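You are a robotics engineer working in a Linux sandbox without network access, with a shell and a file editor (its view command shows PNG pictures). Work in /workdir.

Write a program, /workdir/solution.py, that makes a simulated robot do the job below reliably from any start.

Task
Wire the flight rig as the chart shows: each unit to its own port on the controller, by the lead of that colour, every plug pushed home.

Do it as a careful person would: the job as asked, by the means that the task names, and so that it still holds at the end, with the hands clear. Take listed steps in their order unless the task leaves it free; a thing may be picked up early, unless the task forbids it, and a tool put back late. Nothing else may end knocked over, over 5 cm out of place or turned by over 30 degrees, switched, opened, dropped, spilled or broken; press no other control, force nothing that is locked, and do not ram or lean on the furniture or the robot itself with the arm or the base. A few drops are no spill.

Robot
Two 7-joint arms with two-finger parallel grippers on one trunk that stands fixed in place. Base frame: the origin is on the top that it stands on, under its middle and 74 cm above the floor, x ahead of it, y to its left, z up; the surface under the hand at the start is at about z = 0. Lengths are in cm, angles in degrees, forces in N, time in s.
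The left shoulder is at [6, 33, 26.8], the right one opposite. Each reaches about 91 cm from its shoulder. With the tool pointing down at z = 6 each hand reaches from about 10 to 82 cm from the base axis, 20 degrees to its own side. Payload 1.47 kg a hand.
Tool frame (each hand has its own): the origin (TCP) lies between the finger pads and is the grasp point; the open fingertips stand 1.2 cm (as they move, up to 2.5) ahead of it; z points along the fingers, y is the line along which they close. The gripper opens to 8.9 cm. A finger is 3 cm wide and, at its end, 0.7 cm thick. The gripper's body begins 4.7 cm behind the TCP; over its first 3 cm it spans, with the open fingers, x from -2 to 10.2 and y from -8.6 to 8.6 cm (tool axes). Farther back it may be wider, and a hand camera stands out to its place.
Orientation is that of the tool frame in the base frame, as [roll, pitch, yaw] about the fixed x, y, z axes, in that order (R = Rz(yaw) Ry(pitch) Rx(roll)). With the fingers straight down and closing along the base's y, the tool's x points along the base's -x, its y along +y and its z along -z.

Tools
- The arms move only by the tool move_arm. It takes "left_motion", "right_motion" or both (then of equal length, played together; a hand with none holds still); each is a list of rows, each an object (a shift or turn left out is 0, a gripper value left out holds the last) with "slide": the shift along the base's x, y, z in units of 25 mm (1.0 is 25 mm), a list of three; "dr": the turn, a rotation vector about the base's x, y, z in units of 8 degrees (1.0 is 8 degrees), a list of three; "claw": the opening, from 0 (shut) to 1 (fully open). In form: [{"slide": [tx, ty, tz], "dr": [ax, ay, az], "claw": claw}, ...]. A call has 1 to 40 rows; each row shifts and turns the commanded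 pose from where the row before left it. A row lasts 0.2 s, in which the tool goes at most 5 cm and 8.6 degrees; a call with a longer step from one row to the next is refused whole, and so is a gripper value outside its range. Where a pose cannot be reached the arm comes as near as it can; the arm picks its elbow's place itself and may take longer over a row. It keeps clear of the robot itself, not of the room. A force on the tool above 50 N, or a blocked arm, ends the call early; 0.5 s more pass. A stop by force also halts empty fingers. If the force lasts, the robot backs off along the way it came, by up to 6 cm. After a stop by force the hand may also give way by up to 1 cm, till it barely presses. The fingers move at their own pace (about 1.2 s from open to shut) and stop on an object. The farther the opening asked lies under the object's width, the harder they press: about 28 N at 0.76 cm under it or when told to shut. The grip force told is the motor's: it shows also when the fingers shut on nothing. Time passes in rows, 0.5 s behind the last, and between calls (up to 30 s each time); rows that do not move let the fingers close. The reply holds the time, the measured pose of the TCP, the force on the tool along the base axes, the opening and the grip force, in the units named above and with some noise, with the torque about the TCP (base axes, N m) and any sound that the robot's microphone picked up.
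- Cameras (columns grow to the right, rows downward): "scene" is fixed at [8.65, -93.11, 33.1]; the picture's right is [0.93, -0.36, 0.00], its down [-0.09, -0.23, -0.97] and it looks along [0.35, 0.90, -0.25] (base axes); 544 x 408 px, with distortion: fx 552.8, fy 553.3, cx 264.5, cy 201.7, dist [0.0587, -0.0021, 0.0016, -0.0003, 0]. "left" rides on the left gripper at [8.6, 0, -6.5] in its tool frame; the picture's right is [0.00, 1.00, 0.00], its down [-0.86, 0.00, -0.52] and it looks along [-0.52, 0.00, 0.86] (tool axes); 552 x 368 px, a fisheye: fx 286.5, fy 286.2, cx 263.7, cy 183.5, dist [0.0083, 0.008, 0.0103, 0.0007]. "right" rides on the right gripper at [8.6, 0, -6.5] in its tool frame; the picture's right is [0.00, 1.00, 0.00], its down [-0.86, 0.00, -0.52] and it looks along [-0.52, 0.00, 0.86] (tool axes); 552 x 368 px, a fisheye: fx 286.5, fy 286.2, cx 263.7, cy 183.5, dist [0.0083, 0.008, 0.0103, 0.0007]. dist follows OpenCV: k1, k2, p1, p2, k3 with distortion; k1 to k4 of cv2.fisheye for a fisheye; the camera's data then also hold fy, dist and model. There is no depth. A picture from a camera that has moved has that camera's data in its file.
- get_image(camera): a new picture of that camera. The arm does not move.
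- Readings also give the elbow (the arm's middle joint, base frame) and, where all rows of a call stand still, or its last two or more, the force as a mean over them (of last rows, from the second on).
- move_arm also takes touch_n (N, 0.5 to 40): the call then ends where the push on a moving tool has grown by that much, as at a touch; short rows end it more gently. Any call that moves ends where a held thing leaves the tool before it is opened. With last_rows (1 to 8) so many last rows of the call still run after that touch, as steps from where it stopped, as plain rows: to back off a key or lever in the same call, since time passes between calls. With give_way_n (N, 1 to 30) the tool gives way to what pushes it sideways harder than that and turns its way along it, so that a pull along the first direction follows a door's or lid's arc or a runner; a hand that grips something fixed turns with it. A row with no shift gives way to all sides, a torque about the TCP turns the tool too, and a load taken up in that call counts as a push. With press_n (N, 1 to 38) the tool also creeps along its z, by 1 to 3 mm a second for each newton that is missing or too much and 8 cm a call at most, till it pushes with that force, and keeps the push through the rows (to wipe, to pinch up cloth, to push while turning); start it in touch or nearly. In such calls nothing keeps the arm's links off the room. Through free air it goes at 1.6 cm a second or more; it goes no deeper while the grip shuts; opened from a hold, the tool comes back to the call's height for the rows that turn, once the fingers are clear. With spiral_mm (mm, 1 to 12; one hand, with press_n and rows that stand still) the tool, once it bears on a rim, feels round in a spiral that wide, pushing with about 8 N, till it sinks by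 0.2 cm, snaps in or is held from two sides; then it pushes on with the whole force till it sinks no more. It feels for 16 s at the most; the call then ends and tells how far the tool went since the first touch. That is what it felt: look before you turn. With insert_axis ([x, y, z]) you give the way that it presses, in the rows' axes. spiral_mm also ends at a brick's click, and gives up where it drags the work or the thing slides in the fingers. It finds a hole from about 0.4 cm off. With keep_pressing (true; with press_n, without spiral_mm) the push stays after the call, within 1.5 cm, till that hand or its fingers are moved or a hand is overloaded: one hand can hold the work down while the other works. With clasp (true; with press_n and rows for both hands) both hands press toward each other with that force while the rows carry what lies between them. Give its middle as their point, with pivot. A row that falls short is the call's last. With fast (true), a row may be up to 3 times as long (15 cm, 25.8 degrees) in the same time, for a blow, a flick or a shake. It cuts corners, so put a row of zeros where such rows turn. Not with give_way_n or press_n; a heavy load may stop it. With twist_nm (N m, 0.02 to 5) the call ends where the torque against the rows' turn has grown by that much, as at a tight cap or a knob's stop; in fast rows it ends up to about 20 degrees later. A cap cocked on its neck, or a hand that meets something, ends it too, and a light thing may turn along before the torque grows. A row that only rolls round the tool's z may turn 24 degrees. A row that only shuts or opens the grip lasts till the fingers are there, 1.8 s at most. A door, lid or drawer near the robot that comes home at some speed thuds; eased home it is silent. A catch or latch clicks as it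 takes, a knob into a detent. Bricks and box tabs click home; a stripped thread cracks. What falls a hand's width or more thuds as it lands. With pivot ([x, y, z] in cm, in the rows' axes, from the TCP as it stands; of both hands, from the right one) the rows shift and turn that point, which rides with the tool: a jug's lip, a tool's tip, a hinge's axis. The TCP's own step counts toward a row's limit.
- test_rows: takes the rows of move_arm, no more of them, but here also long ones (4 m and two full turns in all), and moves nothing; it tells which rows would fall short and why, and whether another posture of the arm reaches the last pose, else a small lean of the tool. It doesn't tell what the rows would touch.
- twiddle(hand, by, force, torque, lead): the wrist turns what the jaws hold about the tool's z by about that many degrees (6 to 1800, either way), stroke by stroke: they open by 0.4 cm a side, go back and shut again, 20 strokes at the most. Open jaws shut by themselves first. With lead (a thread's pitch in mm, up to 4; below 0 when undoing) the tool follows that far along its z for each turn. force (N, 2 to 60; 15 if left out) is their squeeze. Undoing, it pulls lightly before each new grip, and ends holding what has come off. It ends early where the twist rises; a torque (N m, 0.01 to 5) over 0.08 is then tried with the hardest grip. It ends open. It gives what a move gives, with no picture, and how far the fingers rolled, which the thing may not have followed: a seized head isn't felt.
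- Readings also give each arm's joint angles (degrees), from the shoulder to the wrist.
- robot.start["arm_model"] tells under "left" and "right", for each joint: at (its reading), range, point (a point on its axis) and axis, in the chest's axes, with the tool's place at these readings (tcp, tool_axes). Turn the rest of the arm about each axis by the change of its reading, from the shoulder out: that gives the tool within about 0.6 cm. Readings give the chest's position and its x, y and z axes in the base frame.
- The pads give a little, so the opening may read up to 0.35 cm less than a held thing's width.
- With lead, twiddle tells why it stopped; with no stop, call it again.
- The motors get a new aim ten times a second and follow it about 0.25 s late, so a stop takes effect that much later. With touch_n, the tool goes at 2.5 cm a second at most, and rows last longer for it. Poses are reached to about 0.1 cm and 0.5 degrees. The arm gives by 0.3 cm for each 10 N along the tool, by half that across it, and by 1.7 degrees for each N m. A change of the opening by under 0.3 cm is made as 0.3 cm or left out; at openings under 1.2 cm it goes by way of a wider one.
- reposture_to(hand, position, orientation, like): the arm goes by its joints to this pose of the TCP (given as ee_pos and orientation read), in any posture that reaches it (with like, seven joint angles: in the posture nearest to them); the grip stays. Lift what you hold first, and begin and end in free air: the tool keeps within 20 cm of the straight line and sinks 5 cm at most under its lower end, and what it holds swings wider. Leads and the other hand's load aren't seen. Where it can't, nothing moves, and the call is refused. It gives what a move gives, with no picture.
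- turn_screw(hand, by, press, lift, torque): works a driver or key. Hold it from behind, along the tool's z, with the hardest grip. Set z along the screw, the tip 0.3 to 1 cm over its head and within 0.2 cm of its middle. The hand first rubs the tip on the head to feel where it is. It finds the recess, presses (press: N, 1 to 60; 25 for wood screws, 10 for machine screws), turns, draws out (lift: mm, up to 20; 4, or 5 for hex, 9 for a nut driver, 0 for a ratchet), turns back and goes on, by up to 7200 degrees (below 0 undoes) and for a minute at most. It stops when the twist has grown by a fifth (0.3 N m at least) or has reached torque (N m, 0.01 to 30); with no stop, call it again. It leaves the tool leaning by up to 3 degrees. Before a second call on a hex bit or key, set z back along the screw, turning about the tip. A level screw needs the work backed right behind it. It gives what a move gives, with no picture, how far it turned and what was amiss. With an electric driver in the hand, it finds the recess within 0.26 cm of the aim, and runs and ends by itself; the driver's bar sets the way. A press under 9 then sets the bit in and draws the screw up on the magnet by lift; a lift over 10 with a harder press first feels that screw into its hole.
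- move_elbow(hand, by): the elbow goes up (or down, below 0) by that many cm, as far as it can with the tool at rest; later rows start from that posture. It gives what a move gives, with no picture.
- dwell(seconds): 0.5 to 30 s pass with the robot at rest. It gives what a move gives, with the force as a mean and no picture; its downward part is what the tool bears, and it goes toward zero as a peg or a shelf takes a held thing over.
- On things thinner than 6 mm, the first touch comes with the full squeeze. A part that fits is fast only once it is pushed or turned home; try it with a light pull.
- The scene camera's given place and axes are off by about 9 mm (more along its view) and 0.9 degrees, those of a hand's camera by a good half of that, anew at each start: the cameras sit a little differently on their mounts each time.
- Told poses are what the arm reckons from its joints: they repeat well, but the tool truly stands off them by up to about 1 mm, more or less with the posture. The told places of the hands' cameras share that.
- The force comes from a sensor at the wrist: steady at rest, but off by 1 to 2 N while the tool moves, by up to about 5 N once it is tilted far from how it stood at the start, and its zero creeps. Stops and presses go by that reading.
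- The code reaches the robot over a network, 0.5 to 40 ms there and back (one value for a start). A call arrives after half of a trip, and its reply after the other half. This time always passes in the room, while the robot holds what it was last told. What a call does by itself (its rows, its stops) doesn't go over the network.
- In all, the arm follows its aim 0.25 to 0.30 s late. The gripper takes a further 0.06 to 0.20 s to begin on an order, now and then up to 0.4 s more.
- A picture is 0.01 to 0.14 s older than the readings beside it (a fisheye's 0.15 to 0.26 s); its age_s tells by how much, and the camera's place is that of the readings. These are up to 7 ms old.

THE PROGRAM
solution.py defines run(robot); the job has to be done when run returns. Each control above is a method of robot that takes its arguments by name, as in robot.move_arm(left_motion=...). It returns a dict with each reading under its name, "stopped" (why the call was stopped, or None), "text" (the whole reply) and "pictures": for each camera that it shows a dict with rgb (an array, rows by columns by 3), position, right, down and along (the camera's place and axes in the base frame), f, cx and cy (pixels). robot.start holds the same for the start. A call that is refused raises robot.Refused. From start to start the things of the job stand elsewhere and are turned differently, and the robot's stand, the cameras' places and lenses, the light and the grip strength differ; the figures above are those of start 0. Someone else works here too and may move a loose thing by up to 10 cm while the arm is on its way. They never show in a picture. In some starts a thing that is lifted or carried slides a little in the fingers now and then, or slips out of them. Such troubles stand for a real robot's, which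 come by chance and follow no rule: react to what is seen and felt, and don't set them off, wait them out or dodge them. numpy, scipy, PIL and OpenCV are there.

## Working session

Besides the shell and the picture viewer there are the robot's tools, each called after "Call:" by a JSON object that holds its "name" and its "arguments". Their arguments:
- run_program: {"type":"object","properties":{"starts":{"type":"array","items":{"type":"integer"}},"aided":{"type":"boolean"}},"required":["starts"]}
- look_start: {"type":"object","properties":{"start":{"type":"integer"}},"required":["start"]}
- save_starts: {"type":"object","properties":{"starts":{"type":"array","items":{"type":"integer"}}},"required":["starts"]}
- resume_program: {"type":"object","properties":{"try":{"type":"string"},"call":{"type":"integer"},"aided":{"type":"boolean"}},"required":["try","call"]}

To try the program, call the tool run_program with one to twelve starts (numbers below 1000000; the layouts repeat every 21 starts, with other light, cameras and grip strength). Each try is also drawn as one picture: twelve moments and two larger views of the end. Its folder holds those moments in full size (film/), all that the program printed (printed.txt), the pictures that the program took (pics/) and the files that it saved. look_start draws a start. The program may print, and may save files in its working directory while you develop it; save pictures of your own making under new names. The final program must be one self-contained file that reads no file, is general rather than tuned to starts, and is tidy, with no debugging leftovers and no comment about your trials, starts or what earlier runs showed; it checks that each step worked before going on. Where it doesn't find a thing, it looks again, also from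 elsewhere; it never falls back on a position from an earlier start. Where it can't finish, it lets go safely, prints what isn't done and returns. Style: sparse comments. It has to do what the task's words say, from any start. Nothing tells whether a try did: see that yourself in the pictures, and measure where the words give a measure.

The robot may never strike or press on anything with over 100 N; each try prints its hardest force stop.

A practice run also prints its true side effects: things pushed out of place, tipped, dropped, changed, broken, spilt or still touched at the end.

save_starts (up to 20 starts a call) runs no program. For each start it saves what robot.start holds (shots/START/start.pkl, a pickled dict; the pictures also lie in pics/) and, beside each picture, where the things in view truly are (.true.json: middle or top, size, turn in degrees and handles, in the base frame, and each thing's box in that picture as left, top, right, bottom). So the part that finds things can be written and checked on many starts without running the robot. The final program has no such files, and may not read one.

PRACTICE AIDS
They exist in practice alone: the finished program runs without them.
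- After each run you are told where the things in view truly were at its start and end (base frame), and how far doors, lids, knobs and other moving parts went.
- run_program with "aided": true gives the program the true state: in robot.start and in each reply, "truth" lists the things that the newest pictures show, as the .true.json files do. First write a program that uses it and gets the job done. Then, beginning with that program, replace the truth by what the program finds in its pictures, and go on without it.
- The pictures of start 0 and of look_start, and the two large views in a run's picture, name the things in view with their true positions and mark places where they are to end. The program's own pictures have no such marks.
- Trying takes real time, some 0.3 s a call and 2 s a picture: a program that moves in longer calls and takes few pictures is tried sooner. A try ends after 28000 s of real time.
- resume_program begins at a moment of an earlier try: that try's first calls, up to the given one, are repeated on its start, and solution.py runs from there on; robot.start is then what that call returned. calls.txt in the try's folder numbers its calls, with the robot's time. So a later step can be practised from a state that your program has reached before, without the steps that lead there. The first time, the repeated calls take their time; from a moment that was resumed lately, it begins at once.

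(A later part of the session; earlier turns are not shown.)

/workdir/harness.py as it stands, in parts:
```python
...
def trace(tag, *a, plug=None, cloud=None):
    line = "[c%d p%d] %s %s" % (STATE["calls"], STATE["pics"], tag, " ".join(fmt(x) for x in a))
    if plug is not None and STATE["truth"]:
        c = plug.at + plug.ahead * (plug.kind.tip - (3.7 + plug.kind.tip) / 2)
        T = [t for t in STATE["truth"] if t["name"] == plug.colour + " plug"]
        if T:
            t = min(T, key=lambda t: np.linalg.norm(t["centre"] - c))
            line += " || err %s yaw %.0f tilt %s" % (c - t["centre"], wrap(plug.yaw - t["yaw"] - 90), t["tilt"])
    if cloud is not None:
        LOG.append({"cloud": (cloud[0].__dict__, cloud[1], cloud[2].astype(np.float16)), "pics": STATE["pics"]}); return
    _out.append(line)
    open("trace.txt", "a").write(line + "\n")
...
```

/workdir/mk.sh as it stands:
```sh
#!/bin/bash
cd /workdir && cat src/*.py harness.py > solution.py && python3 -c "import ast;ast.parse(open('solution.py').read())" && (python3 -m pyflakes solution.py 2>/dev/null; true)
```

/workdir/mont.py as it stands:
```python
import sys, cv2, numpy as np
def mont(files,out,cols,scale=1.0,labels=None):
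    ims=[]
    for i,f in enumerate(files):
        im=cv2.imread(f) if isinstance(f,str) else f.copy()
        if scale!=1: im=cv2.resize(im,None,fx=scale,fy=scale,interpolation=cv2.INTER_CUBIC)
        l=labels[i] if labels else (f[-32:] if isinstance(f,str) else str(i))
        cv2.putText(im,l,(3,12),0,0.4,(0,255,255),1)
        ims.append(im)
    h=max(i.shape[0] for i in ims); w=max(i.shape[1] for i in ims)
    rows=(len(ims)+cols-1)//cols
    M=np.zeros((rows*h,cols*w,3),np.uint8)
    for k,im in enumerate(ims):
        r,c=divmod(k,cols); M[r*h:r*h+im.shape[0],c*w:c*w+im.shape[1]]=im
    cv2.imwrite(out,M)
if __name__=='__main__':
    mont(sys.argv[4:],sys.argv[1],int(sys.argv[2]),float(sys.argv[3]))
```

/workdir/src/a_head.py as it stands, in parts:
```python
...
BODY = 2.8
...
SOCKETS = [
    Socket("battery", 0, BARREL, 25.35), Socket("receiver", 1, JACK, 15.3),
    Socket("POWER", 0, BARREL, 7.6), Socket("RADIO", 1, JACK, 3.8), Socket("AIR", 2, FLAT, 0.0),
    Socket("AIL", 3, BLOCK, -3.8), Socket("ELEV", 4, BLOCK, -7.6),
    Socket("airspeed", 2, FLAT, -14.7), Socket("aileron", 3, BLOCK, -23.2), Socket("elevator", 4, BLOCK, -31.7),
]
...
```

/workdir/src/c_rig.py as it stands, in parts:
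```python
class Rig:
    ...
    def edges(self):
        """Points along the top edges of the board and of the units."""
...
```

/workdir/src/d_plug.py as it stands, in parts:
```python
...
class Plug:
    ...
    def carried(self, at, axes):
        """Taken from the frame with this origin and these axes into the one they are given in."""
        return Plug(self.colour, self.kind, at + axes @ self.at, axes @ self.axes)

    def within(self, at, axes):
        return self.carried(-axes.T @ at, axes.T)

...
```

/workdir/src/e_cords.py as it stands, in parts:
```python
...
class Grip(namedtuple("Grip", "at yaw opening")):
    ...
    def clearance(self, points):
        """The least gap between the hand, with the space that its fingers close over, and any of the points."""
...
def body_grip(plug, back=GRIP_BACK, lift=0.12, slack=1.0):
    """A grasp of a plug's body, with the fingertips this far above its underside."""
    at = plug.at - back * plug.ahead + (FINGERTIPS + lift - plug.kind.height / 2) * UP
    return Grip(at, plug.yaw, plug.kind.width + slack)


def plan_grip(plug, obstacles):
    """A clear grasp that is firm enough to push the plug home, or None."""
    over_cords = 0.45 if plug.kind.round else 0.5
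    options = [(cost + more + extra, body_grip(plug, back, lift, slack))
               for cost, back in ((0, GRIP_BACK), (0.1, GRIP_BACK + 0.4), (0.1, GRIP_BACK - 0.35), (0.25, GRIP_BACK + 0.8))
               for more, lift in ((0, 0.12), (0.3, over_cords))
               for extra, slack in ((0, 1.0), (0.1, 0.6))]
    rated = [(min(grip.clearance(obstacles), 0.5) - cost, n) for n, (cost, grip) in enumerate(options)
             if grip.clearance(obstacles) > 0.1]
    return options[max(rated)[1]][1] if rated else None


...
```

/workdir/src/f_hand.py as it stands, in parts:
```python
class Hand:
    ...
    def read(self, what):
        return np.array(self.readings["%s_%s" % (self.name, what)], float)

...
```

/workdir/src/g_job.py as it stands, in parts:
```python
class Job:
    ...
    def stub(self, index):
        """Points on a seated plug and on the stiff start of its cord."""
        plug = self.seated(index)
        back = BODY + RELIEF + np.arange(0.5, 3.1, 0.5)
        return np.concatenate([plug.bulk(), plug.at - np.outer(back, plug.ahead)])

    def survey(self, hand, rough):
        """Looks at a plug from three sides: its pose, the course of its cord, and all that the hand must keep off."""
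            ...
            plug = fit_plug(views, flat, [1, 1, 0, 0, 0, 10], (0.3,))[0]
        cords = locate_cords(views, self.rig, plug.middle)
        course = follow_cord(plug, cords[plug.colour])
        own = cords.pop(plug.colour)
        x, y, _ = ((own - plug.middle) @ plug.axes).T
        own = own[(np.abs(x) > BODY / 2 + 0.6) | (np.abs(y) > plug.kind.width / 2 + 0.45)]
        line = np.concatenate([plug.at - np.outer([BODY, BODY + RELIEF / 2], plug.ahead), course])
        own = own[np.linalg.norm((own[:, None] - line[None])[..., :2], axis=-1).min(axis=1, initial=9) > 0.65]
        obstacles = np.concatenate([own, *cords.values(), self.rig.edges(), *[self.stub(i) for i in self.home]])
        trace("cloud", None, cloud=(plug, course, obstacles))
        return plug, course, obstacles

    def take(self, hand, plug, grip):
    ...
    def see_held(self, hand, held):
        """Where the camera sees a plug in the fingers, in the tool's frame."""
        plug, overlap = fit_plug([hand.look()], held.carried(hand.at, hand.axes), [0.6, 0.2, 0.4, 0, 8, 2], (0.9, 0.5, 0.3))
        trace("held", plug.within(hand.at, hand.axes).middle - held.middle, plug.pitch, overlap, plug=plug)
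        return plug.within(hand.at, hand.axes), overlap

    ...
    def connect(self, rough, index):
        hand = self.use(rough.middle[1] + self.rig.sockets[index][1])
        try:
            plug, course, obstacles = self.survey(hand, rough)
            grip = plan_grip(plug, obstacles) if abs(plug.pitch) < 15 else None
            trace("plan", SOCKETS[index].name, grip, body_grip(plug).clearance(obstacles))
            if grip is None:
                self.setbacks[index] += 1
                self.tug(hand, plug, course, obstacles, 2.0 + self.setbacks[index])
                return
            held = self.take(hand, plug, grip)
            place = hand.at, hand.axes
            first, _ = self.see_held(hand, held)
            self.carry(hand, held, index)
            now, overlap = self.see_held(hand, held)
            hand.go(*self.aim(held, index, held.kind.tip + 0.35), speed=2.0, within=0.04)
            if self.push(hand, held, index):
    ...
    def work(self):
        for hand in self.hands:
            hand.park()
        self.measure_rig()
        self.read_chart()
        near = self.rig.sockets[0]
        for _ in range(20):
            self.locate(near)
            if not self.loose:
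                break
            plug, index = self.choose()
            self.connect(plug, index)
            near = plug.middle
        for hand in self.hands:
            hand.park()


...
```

```bash
cd /workdir && sed -i 's/LOG.append({"cloud": (cloud\[0\].__dict__,/LOG.append({"cloud": ((cloud[0].colour, cloud[0].at, cloud[0].axes),/' harness.py && head -75 runs/011_start0/trace.txt | cut -c1-170
```

```text
[c56 p18] rig [43.88  1.11  4.52] 0.06 [ 25.28  15.28   7.59   3.79  -0.01  -3.79  -7.59 -14.67 -23.16 -31.66] 0.27 104
[c74 p25] survey blue [38.83  1.05  0.57] 5.38 -0.90 1.46 0.91 || err [-0.07 -0.05 -0.03] yaw 0 tilt 90
[c74 p25] plan AIR Grip([38.34  1.    2.66] 5 2.7) 2.36
[c78 p26] hover [ 0.01 -0.    0.  ] 0.04 0.94 || err [-0.05 -0.05 -0.05] yaw 0 tilt 90
[c81 p26] grip 1.68 27.80 [ 0.01 -0.    0.  ]
[c82 p27] held [ 0.08 -0.03 -0.13] -4.68 0.93 || err [-0.12 -0.08  0.08] yaw -1 tilt 90
[c86 p28] held [ 0.1  -0.04 -0.2 ] -5.84 0.93 || err [-0.13 -0.02  0.2 ] yaw 0 tilt 90
[c91 p28] push 1.26 [0. 0. 0.] [0. 0. 0.] False
[c92 p28] push 1.02 [-0.2  0.   0.1] [ 0.23 -0.01 -0.02] False
[c93 p28] push 0.79 [-1.   0.6  0.4] [ 0.46 -0.04  0.02] False
[c94 p28] push 0.77 [-4.3  0.9 -0.6] [ 0.49 -0.05  0.04] False
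[c95 p28] push 0.62 [-5.3   1.21  1.  ] [ 0.64  0.03 -0.02] False
[c96 p28] push 0.61 [-7.1   2.21  0.1 ] [0.65 0.03 0.  ] False
[c97 p28] push 0.58 [-9.1   1.81  0.5 ] [ 0.67  0.03 -0.03] False
[c98 p28] push 0.56 [-9.1   0.51  0.2 ] [ 0.69  0.05 -0.02] False
[c99 p28] push 0.45 [-10.     0.91   0.7 ] [ 0.79  0.05 -0.03] False
[c100 p28] push 0.44 [-11.     1.21   1.  ] [ 0.81  0.05 -0.03] False
[c101 p28] push 0.37 [-13.2    1.01   1.5 ] [0.89 0.05 0.  ] False
[c102 p28] push 0.36 [-13.6   -0.49  -0.5 ] [0.91 0.06 0.01] False
[c103 p28] push -0.07 [-8.5  -0.19 -1.8 ] [1.31 0.08 0.  ] True
[c107 p29] seat AIR 0.04 0.94 || err [-0.09 -0.04  0.02] yaw 1 tilt 90
[c116 p33] survey yellow [38.68  8.97  0.7 ] -6.67 1.02 0.00 0.91 || err [-0.08 -0.05  0.  ] yaw 0 tilt 90
[c116 p33] plan RADIO Grip([38.19  9.03  2.66] -7 2.3) 2.34
[c120 p34] hover [ 0.06 -0.05  0.  ] -0.17 0.94 || err [-0.01 -0.1  -0.05] yaw 0 tilt 90
[c123 p34] grip 1.29 27.50 [ 0.02  0.   -0.03]
[c124 p35] held [ 0.01 -0.15 -0.05] 0.24 0.91 || err [-0.04 -0.17 -0.01] yaw -1 tilt 90
[c128 p36] held [-0.18 -0.09  0.16] 0.54 0.92 || err [ 0.17 -0.08 -0.17] yaw -1 tilt 90
[c133 p36] push 1.77 [0. 0. 0.] [0. 0. 0.] False
[c134 p36] push 1.52 [-0.2  0.   0. ] [ 0.27  0.01 -0.04] False
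[c135 p36] push 1.29 [-0.1  0.1  0. ] [ 0.48  0.02 -0.02] False
[c136 p36] push 1.08 [-0.3  0.1 -0.1] [ 0.68  0.02 -0.03] False
[c137 p36] push 0.98 [-2.9  0.6  1. ] [0.81 0.02 0.  ] False
[c138 p36] push 0.87 [-5.2   1.31  0.8 ] [ 0.91  0.01 -0.04] False
[c139 p36] push 0.59 [-3.  -0.4  0.4] [ 1.18  0.03 -0.04] False
[c140 p36] push 0.55 [-4.2 -0.3 -1.2] [ 1.23  0.01 -0.02] False
[c141 p36] push 0.51 [-5.4   0.21  0.9 ] [ 1.27  0.01 -0.03] False
[c142 p36] push 0.46 [-6.7   0.61  1.4 ] [ 1.32 -0.01 -0.03] False
[c143 p36] push 0.41 [-9.1   0.41  0.3 ] [ 1.37  0.   -0.03] False
[c144 p36] push 0.37 [-9.8   0.61  0.7 ] [ 1.4   0.03 -0.05] False
[c145 p36] push 0.35 [-12.1   -0.09   1.5 ] [ 1.43  0.02 -0.01] False
[c146 p36] push 0.31 [-14.1    0.91   2.  ] [1.48 0.01 0.  ] False
[c147 p36] push 0.27 [-15.4    1.41   0.3 ] [1.51 0.02 0.  ] False
[c148 p36] push -0.11 [-9.3  -1.39 -1.8 ] [ 1.87  0.04 -0.05] True
[c152 p37] seat RADIO 0.05 0.93 || err [-0.13 -0.07  0.02] yaw -0 tilt 90
[c162 p41] survey blue [39.92 -9.87  0.57] 5.74 -0.26 2.23 0.89 || err [ 0.02  0.03 -0.03] yaw 1 tilt 90
[c162 p41] plan airspeed Grip([39.43 -9.92  2.66] 6 2.7) 1.34
[c166 p42] hover [-0.01  0.01  0.  ] -0.47 0.94 || err [ 0.01  0.04 -0.05] yaw 0 tilt 90
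[c169 p42] grip 1.68 27.90 [-0.04  0.    0.  ]
[c170 p43] held [-0.12  0.03  0.12] -4.30 0.92 || err [ 0.13 -0.   -0.17] yaw 1 tilt 90
[c174 p44] held [-0.11  0.02  0.06] -5.35 0.93 || err [ 0.13  0.04 -0.06] yaw 0 tilt 90
[c179 p44] push 1.17 [0. 0. 0.] [0. 0. 0.] False
[c180 p44] push 0.99 [-0.1  0.   0.1] [ 0.19 -0.04 -0.01] False
[c181 p44] push 0.79 [-1.1  0.1  0.1] [ 0.39 -0.05  0.  ] False
[c182 p44] push 0.69 [-2.9 -0.3  1.2] [ 0.5  -0.02  0.  ] False
[c183 p44] push 0.58 [-5.1  0.   1.7] [ 0.61  0.   -0.01] False
[c184 p44] push 0.55 [-6.5  -0.49  0.1 ] [0.64 0.01 0.  ] False
[c185 p44] push 0.54 [-7.9  -0.19  0.6 ] [0.66 0.   0.01] False
[c186 p44] push 0.44 [-9.1  -0.79  0.7 ] [ 0.75 -0.01  0.  ] False
[c187 p44] push 0.40 [-10.6   -0.89   1.2 ] [ 0.79 -0.01  0.  ] False
[c188 p44] push 0.32 [-12.7   -0.59   1.8 ] [ 0.86 -0.02  0.  ] False
[c189 p44] push 0.32 [-13.7   -0.09   0.2 ] [ 0.87 -0.03  0.01] False
[c190 p44] push 0.28 [-15.2    0.41   0.4 ] [ 0.91 -0.03  0.02] False
[c191 p44] push -0.11 [-10.7    0.01  -1.1 ] [ 1.28 -0.01 -0.03] True
[c195 p45] seat airspeed 0.06 0.93 || err [-0.05 -0.    0.02] yaw 1 tilt 90
[c202 p48] survey green [ 37.43 -25.72   0.63] 11.47 0.38 -0.38 0.85 || err [ 0.02  0.02 -0.07] yaw 0 tilt 90
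[c202 p48] plan aileron Grip([ 36.93 -25.82   2.66] 11 2.6) 1.70
[c206 p49] hover [-0.01  0.01  0.  ] -0.18 0.90 || err [ 0.    0.03 -0.05] yaw 0 tilt 90
[c209 p49] grip 1.58 28.30 [ 0.02 -0.01  0.05]
[c210 p50] held [-0.62 -0.02  0.61] 2.38 0.94 || err [ 0.61  0.12 -0.65] yaw -0 tilt 90
[c214 p51] held [-0.84 -0.01  0.87] 5.88 0.89 || err [ 0.85  0.   -0.83] yaw 1 tilt 90
[c217 p51] push 1.66 [0. 0. 0.] [0. 0. 0.] False
[c218 p51] push 1.45 [-0.1  0.2  0. ] [ 0.22  0.   -0.01] False
[c219 p51] push 1.21 [0.2 0.1 0. ] [ 0.45  0.03 -0.02] False
[c220 p51] push 1.00 [-0.7  0.1 -0.2] [ 0.66  0.05 -0.02] False
[c221 p51] push 0.88 [-2.4  0.1  1.2] [ 0.78  0.04 -0.01] False
```

View /workdir/runs/011_start1/film.png

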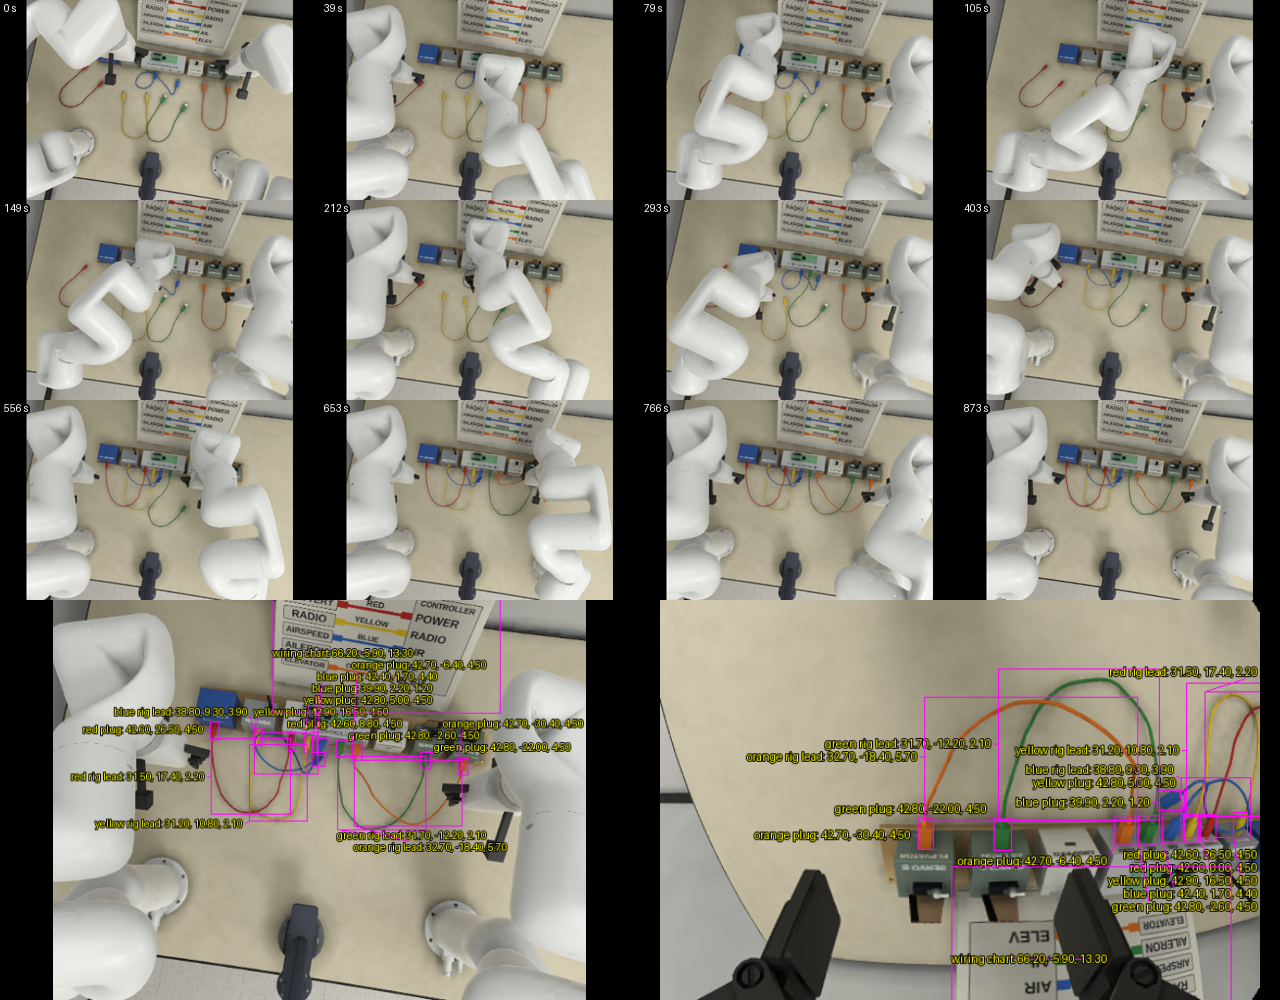

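```bash
cd /workdir && grep -v 'push.*False' runs/011_start1/trace.txt | head -48 | cut -c1-150; ls runs/011_start1/pics | head -5; ls runs/011_start1/pics | wc -l
```

```text
[c55 p18] rig [43.94  1.07  4.5 ] -0.04 [ 25.3   15.3    7.6    3.79  -0.01  -3.8   -7.61 -14.69 -23.17 -31.66] 0.36 100
[c70 p24] survey blue [41.58  3.94  0.56] -11.97 -0.36 -3.38 0.87 || err [-0.02 -0.06 -0.04] yaw 0 tilt 90
[c70 p24] plan AIR None -1.29
[c70 p24] tug Grip([37.44  5.05  2.61] -27 1.3) 0.82 [-4.46  2.27 -0.  ]
[c74 p24] tug width 0.32
[c87 p28] survey blue [36.96  5.68  0.63] -16.54 4.89 -3.17 0.87 || err [ 0.06 -0.12  0.03] yaw -1 tilt 90
[c87 p28] plan AIR Grip([35.74  6.04  2.66] -16 2.7) -0.44
[c91 p29] hover [ 0.22 -0.04  0.  ] -0.02 0.88 || err [ 0.31 -0.17 -0.05] yaw -0 tilt 90
[c94 p29] grip 1.73 23.00 [0.03 0.04 0.05]
[c95 p30] held [ 0.68  0.04 -0.59] 2.27 0.93 || err [-0.33  0.    0.53] yaw 0 tilt 90
[c99 p31] held [ 0.78  0.05 -0.55] -7.33 0.89 || err [-0.51 -0.11  0.48] yaw 1 tilt 90
[c126 p31] push -0.39 [-28.8   -0.02  -0.7 ] [ 1.64  0.01 -0.13] True
[c130 p32] seat AIR -0.30 0.90 || err [-0.16 -0.06  0.2 ] yaw -0 tilt 95
[c140 p36] survey green [30.9  -1.33  0.56] -24.29 0.67 1.89 0.87 || err [ 0.08 -0.11 -0.14] yaw 1 tilt 90
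[c140 p36] plan AIL Grip([30.41 -1.12  2.66] -24 2.6) 2.63
[c144 p37] hover [-0. -0.  0.] -0.61 0.89 || err [ 0.05 -0.11 -0.05] yaw 0 tilt 90
[c147 p37] grip 1.58 22.70 [ 0.05  0.03 -0.01]
[c148 p38] held [-0.68 -0.06  0.66] 0.58 0.73 || err [ 0.66 -0.31 -0.71] yaw -1 tilt 90
[c152 p39] held [-0.54 -0.04  0.48] -1.21 0.89 || err [ 0.6  -0.06 -0.53] yaw 0 tilt 90
[c172 p39] push -0.09 [-9.5  -0.01 -1.3 ] [ 1.68  0.12 -0.08] True
[c176 p40] seat AIL 0.06 0.90 || err [-0.  -0.1 -0. ] yaw -0 tilt 90
[c184 p44] survey blue [41.6  -6.88  0.65] -6.58 -0.42 7.64 0.90 || err [-0.   -0.08 -0.05] yaw 0 tilt 90
[c184 p44] plan airspeed None -0.72
[c195 p48] survey yellow [29.59 17.25  0.63] 7.71 0.35 0.00 0.90 || err [-0.06 -0.11 -0.07] yaw -0 tilt 90
[c195 p48] plan receiver Grip([29.09 17.19  2.66] 8 2.3) 6.18
[c199 p49] hover [0.1  0.01 0.  ] -0.25 0.94 || err [ 0.04 -0.1  -0.05] yaw -1 tilt 90
[c202 p49] grip 1.30 22.70 [ 0.03 -0.03 -0.02]
[c203 p50] held [ 0.22  0.08 -0.15] -3.10 0.92 || err [-0.19 -0.08  0.09] yaw 0 tilt 90
[c207 p51] held [ 0.2   0.03 -0.16] -4.05 0.92 || err [-0.12 -0.07  0.12] yaw -0 tilt 90
[c228 p51] push -0.13 [-8.6  -1.91 -2.4 ] [1.9  0.   0.05] True
[c232 p52] seat receiver 0.10 0.93 || err [-0.   -0.13 -0.  ] yaw -0 tilt 90
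[c241 p56] survey yellow [29.68  6.09  0.61] -22.97 0.55 0.00 0.90 || err [-0.09 -0.1  -0.09] yaw 0 tilt 90
[c241 p56] plan RADIO Grip([29.2   6.29  2.66] -23 2.3) 1.11
[c245 p57] hover [0.07 0.   0.  ] -0.42 0.94 || err [-0.04 -0.1  -0.05] yaw -0 tilt 90
[c249 p57] grip 1.30 23.30 [-0.04 -0.04  0.01]
[c250 p58] held [ 0.29  0.01 -0.23] -2.93 0.92 || err [-0.21 -0.02  0.17] yaw 0 tilt 90
[c254 p59] held [ 0.28  0.03 -0.21] -4.76 0.92 || err [-0.29 -0.11  0.22] yaw 0 tilt 90
[c271 p59] push -0.08 [-8.7  -0.51 -2.3 ] [ 1.86  0.02 -0.05] True
[c275 p60] seat RADIO -0.02 0.92 || err [-0.03 -0.16 -0.  ] yaw -0 tilt 91
[c282 p63] survey red [34.24 28.54  0.53] -36.89 0.04 0.00 0.91 || err [ 0.04 -0.06 -0.17] yaw 0 tilt 90
[c282 p63] plan POWER Grip([33.8  28.84  2.66] -37 2.3) 3.86
[c286 p64] hover [0.09 0.01 0.  ] 0.03 0.94 || err [ 0.09 -0.05 -0.05] yaw 0 tilt 90
[c289 p64] grip 1.30 23.00 [ 0.03 -0.03 -0.02]
[c290 p65] held [ 0.19  0.03 -0.19] -3.87 0.92 || err [-0.05  0.09  0.13] yaw 1 tilt 90
[c294 p66] held [-0.08  0.01  0.09] -2.03 0.92 || err [ 0.08 -0.14 -0.13] yaw 0 tilt 90
[c306 p66] push -0.09 [-7.9  -0.01 -1.5 ] [ 1.34 -0.03  0.03] True
[c310 p67] seat POWER 0.03 0.93 || err [-0.03 -0.15 -0.  ] yaw 0 tilt 90
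[c319 p71] survey red [41.1  36.65  0.62] 42.94 0.23 0.00 0.89 || err [-0.   -0.05 -0.08] yaw -0 tilt 90
000_left.json
000_left.png
000_right.json
000_right.png
000_scene.json
270
```

```bash
cd /workdir && cat > pv.py <<'E'
import sys,glob
from mont import mont
run=glob.glob(f'runs/{sys.argv[1]}')[0]
F=sorted(f for f in glob.glob(run+'/pics/*.png') if not f.split('/')[-1].startswith('000'))
idx=[int(a) for a in sys.argv[4:]]
mont([F[i-1] for i in idx],'v/a.png',int(sys.argv[2]),float(sys.argv[3]),[f'p{i} '+F[i-1].split('/')[-1] for i in idx])
E
python3 pv.py 011_start1 3 0.8 24 25 28 29 30 31 32 41 44 45 38 39
```

```text
(no output)
```

View /workdir/v/a.png

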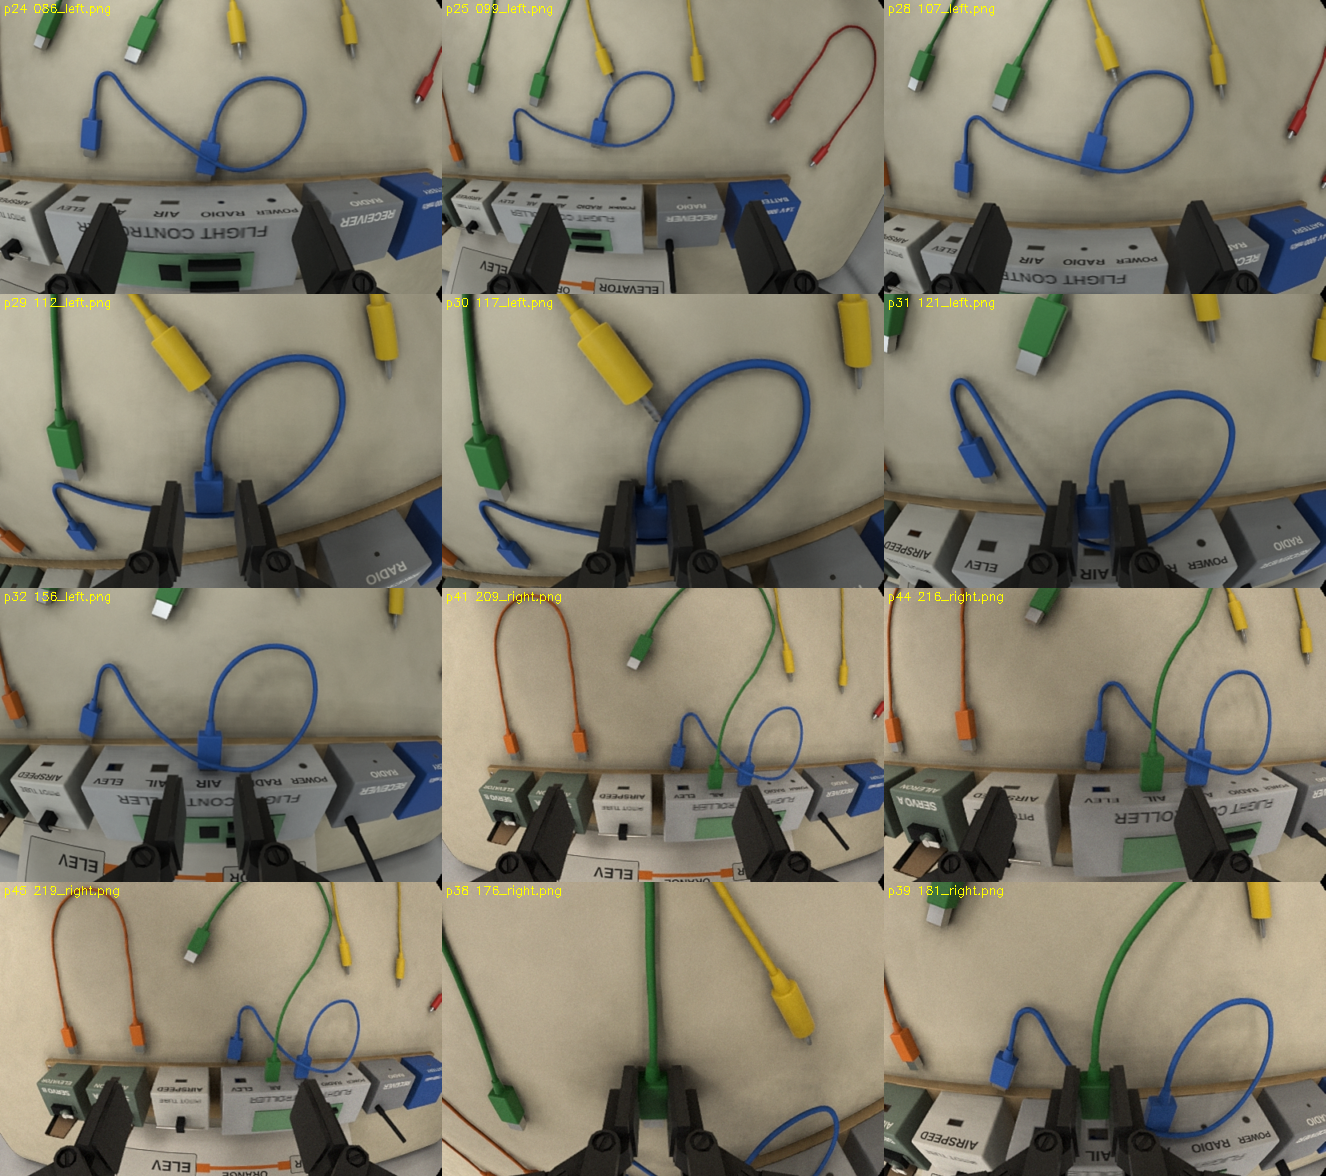

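```bash
cd /workdir && python3 - <<'E'
s=open('src/e_cords.py').read()
s=s.replace('''def plan_grip(plug, obstacles):
    """A clear grasp that is firm enough to push the plug home, or None."""
''','''def lying_on(plug, points):
    """The points that lie across a plug's body or tip."""
    x, y, z = ((points - plug.at) @ plug.axes).T
    return points[(x > -BODY) & (x < plug.kind.tip + 0.1) & (np.abs(y) < plug.kind.width / 2 + 0.9) & (z > 0.1)]


def plan_grip(plug, obstacles):
    """A clear grasp that is firm enough to push the plug home, or None."""
''')
open('src/e_cords.py','w').write(s)
s=open('src/g_job.py').read()
s=s.replace('''        obstacles = np.concatenate([own, *cords.values(), self.rig.edges(), *[self.stub(i) for i in self.home]])
        trace("cloud", None, cloud=(plug, course, obstacles))
        return plug, course, obstacles
''','''        cords[plug.colour] = own
        obstacles = np.concatenate([*cords.values(), self.rig.edges(), *[self.stub(i) for i in self.home]])
        trace("cloud", None, cloud=(plug, course, obstacles))
        return plug, course, obstacles, [colour for colour, points in cords.items() if len(lying_on(plug, points)) > 3]
''')
s=s.replace('''            plug, course, obstacles = self.survey(hand, rough)
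            grip = plan_grip(plug, obstacles) if abs(plug.pitch) < 15 else None
            trace("plan", SOCKETS[index].name, grip, body_grip(plug).clearance(obstacles))
            if grip is None:
                self.setbacks[index] += 1
''','''            plug, course, obstacles, covering = self.survey(hand, rough)
            grip = plan_grip(plug, obstacles) if abs(plug.pitch) < 15 and not covering else None
            trace("plan", SOCKETS[index].name, grip, body_grip(plug).clearance(obstacles), covering)
            if grip is None:
                self.setbacks[index] += 1
                if plug.colour in covering and self.setbacks[index] == 1:
                    self.setbacks[index] += 3
                    return
''')
s=s.replace('''        return plug.within(hand.at, hand.axes), overlap''','''        trace("kin", plug=held.carried(hand.at, hand.axes))
        return plug.within(hand.at, hand.axes), overlap''')
s=s.replace("2.0 + self.setbacks[index])","min(2.0 + self.setbacks[index], 6.0))")
s=s.replace("for _ in range(20):\n            self.locate","for _ in range(17):\n            self.locate")
open('src/g_job.py','w').write(s)
E
./mk.sh
```

```text
(no output)
```

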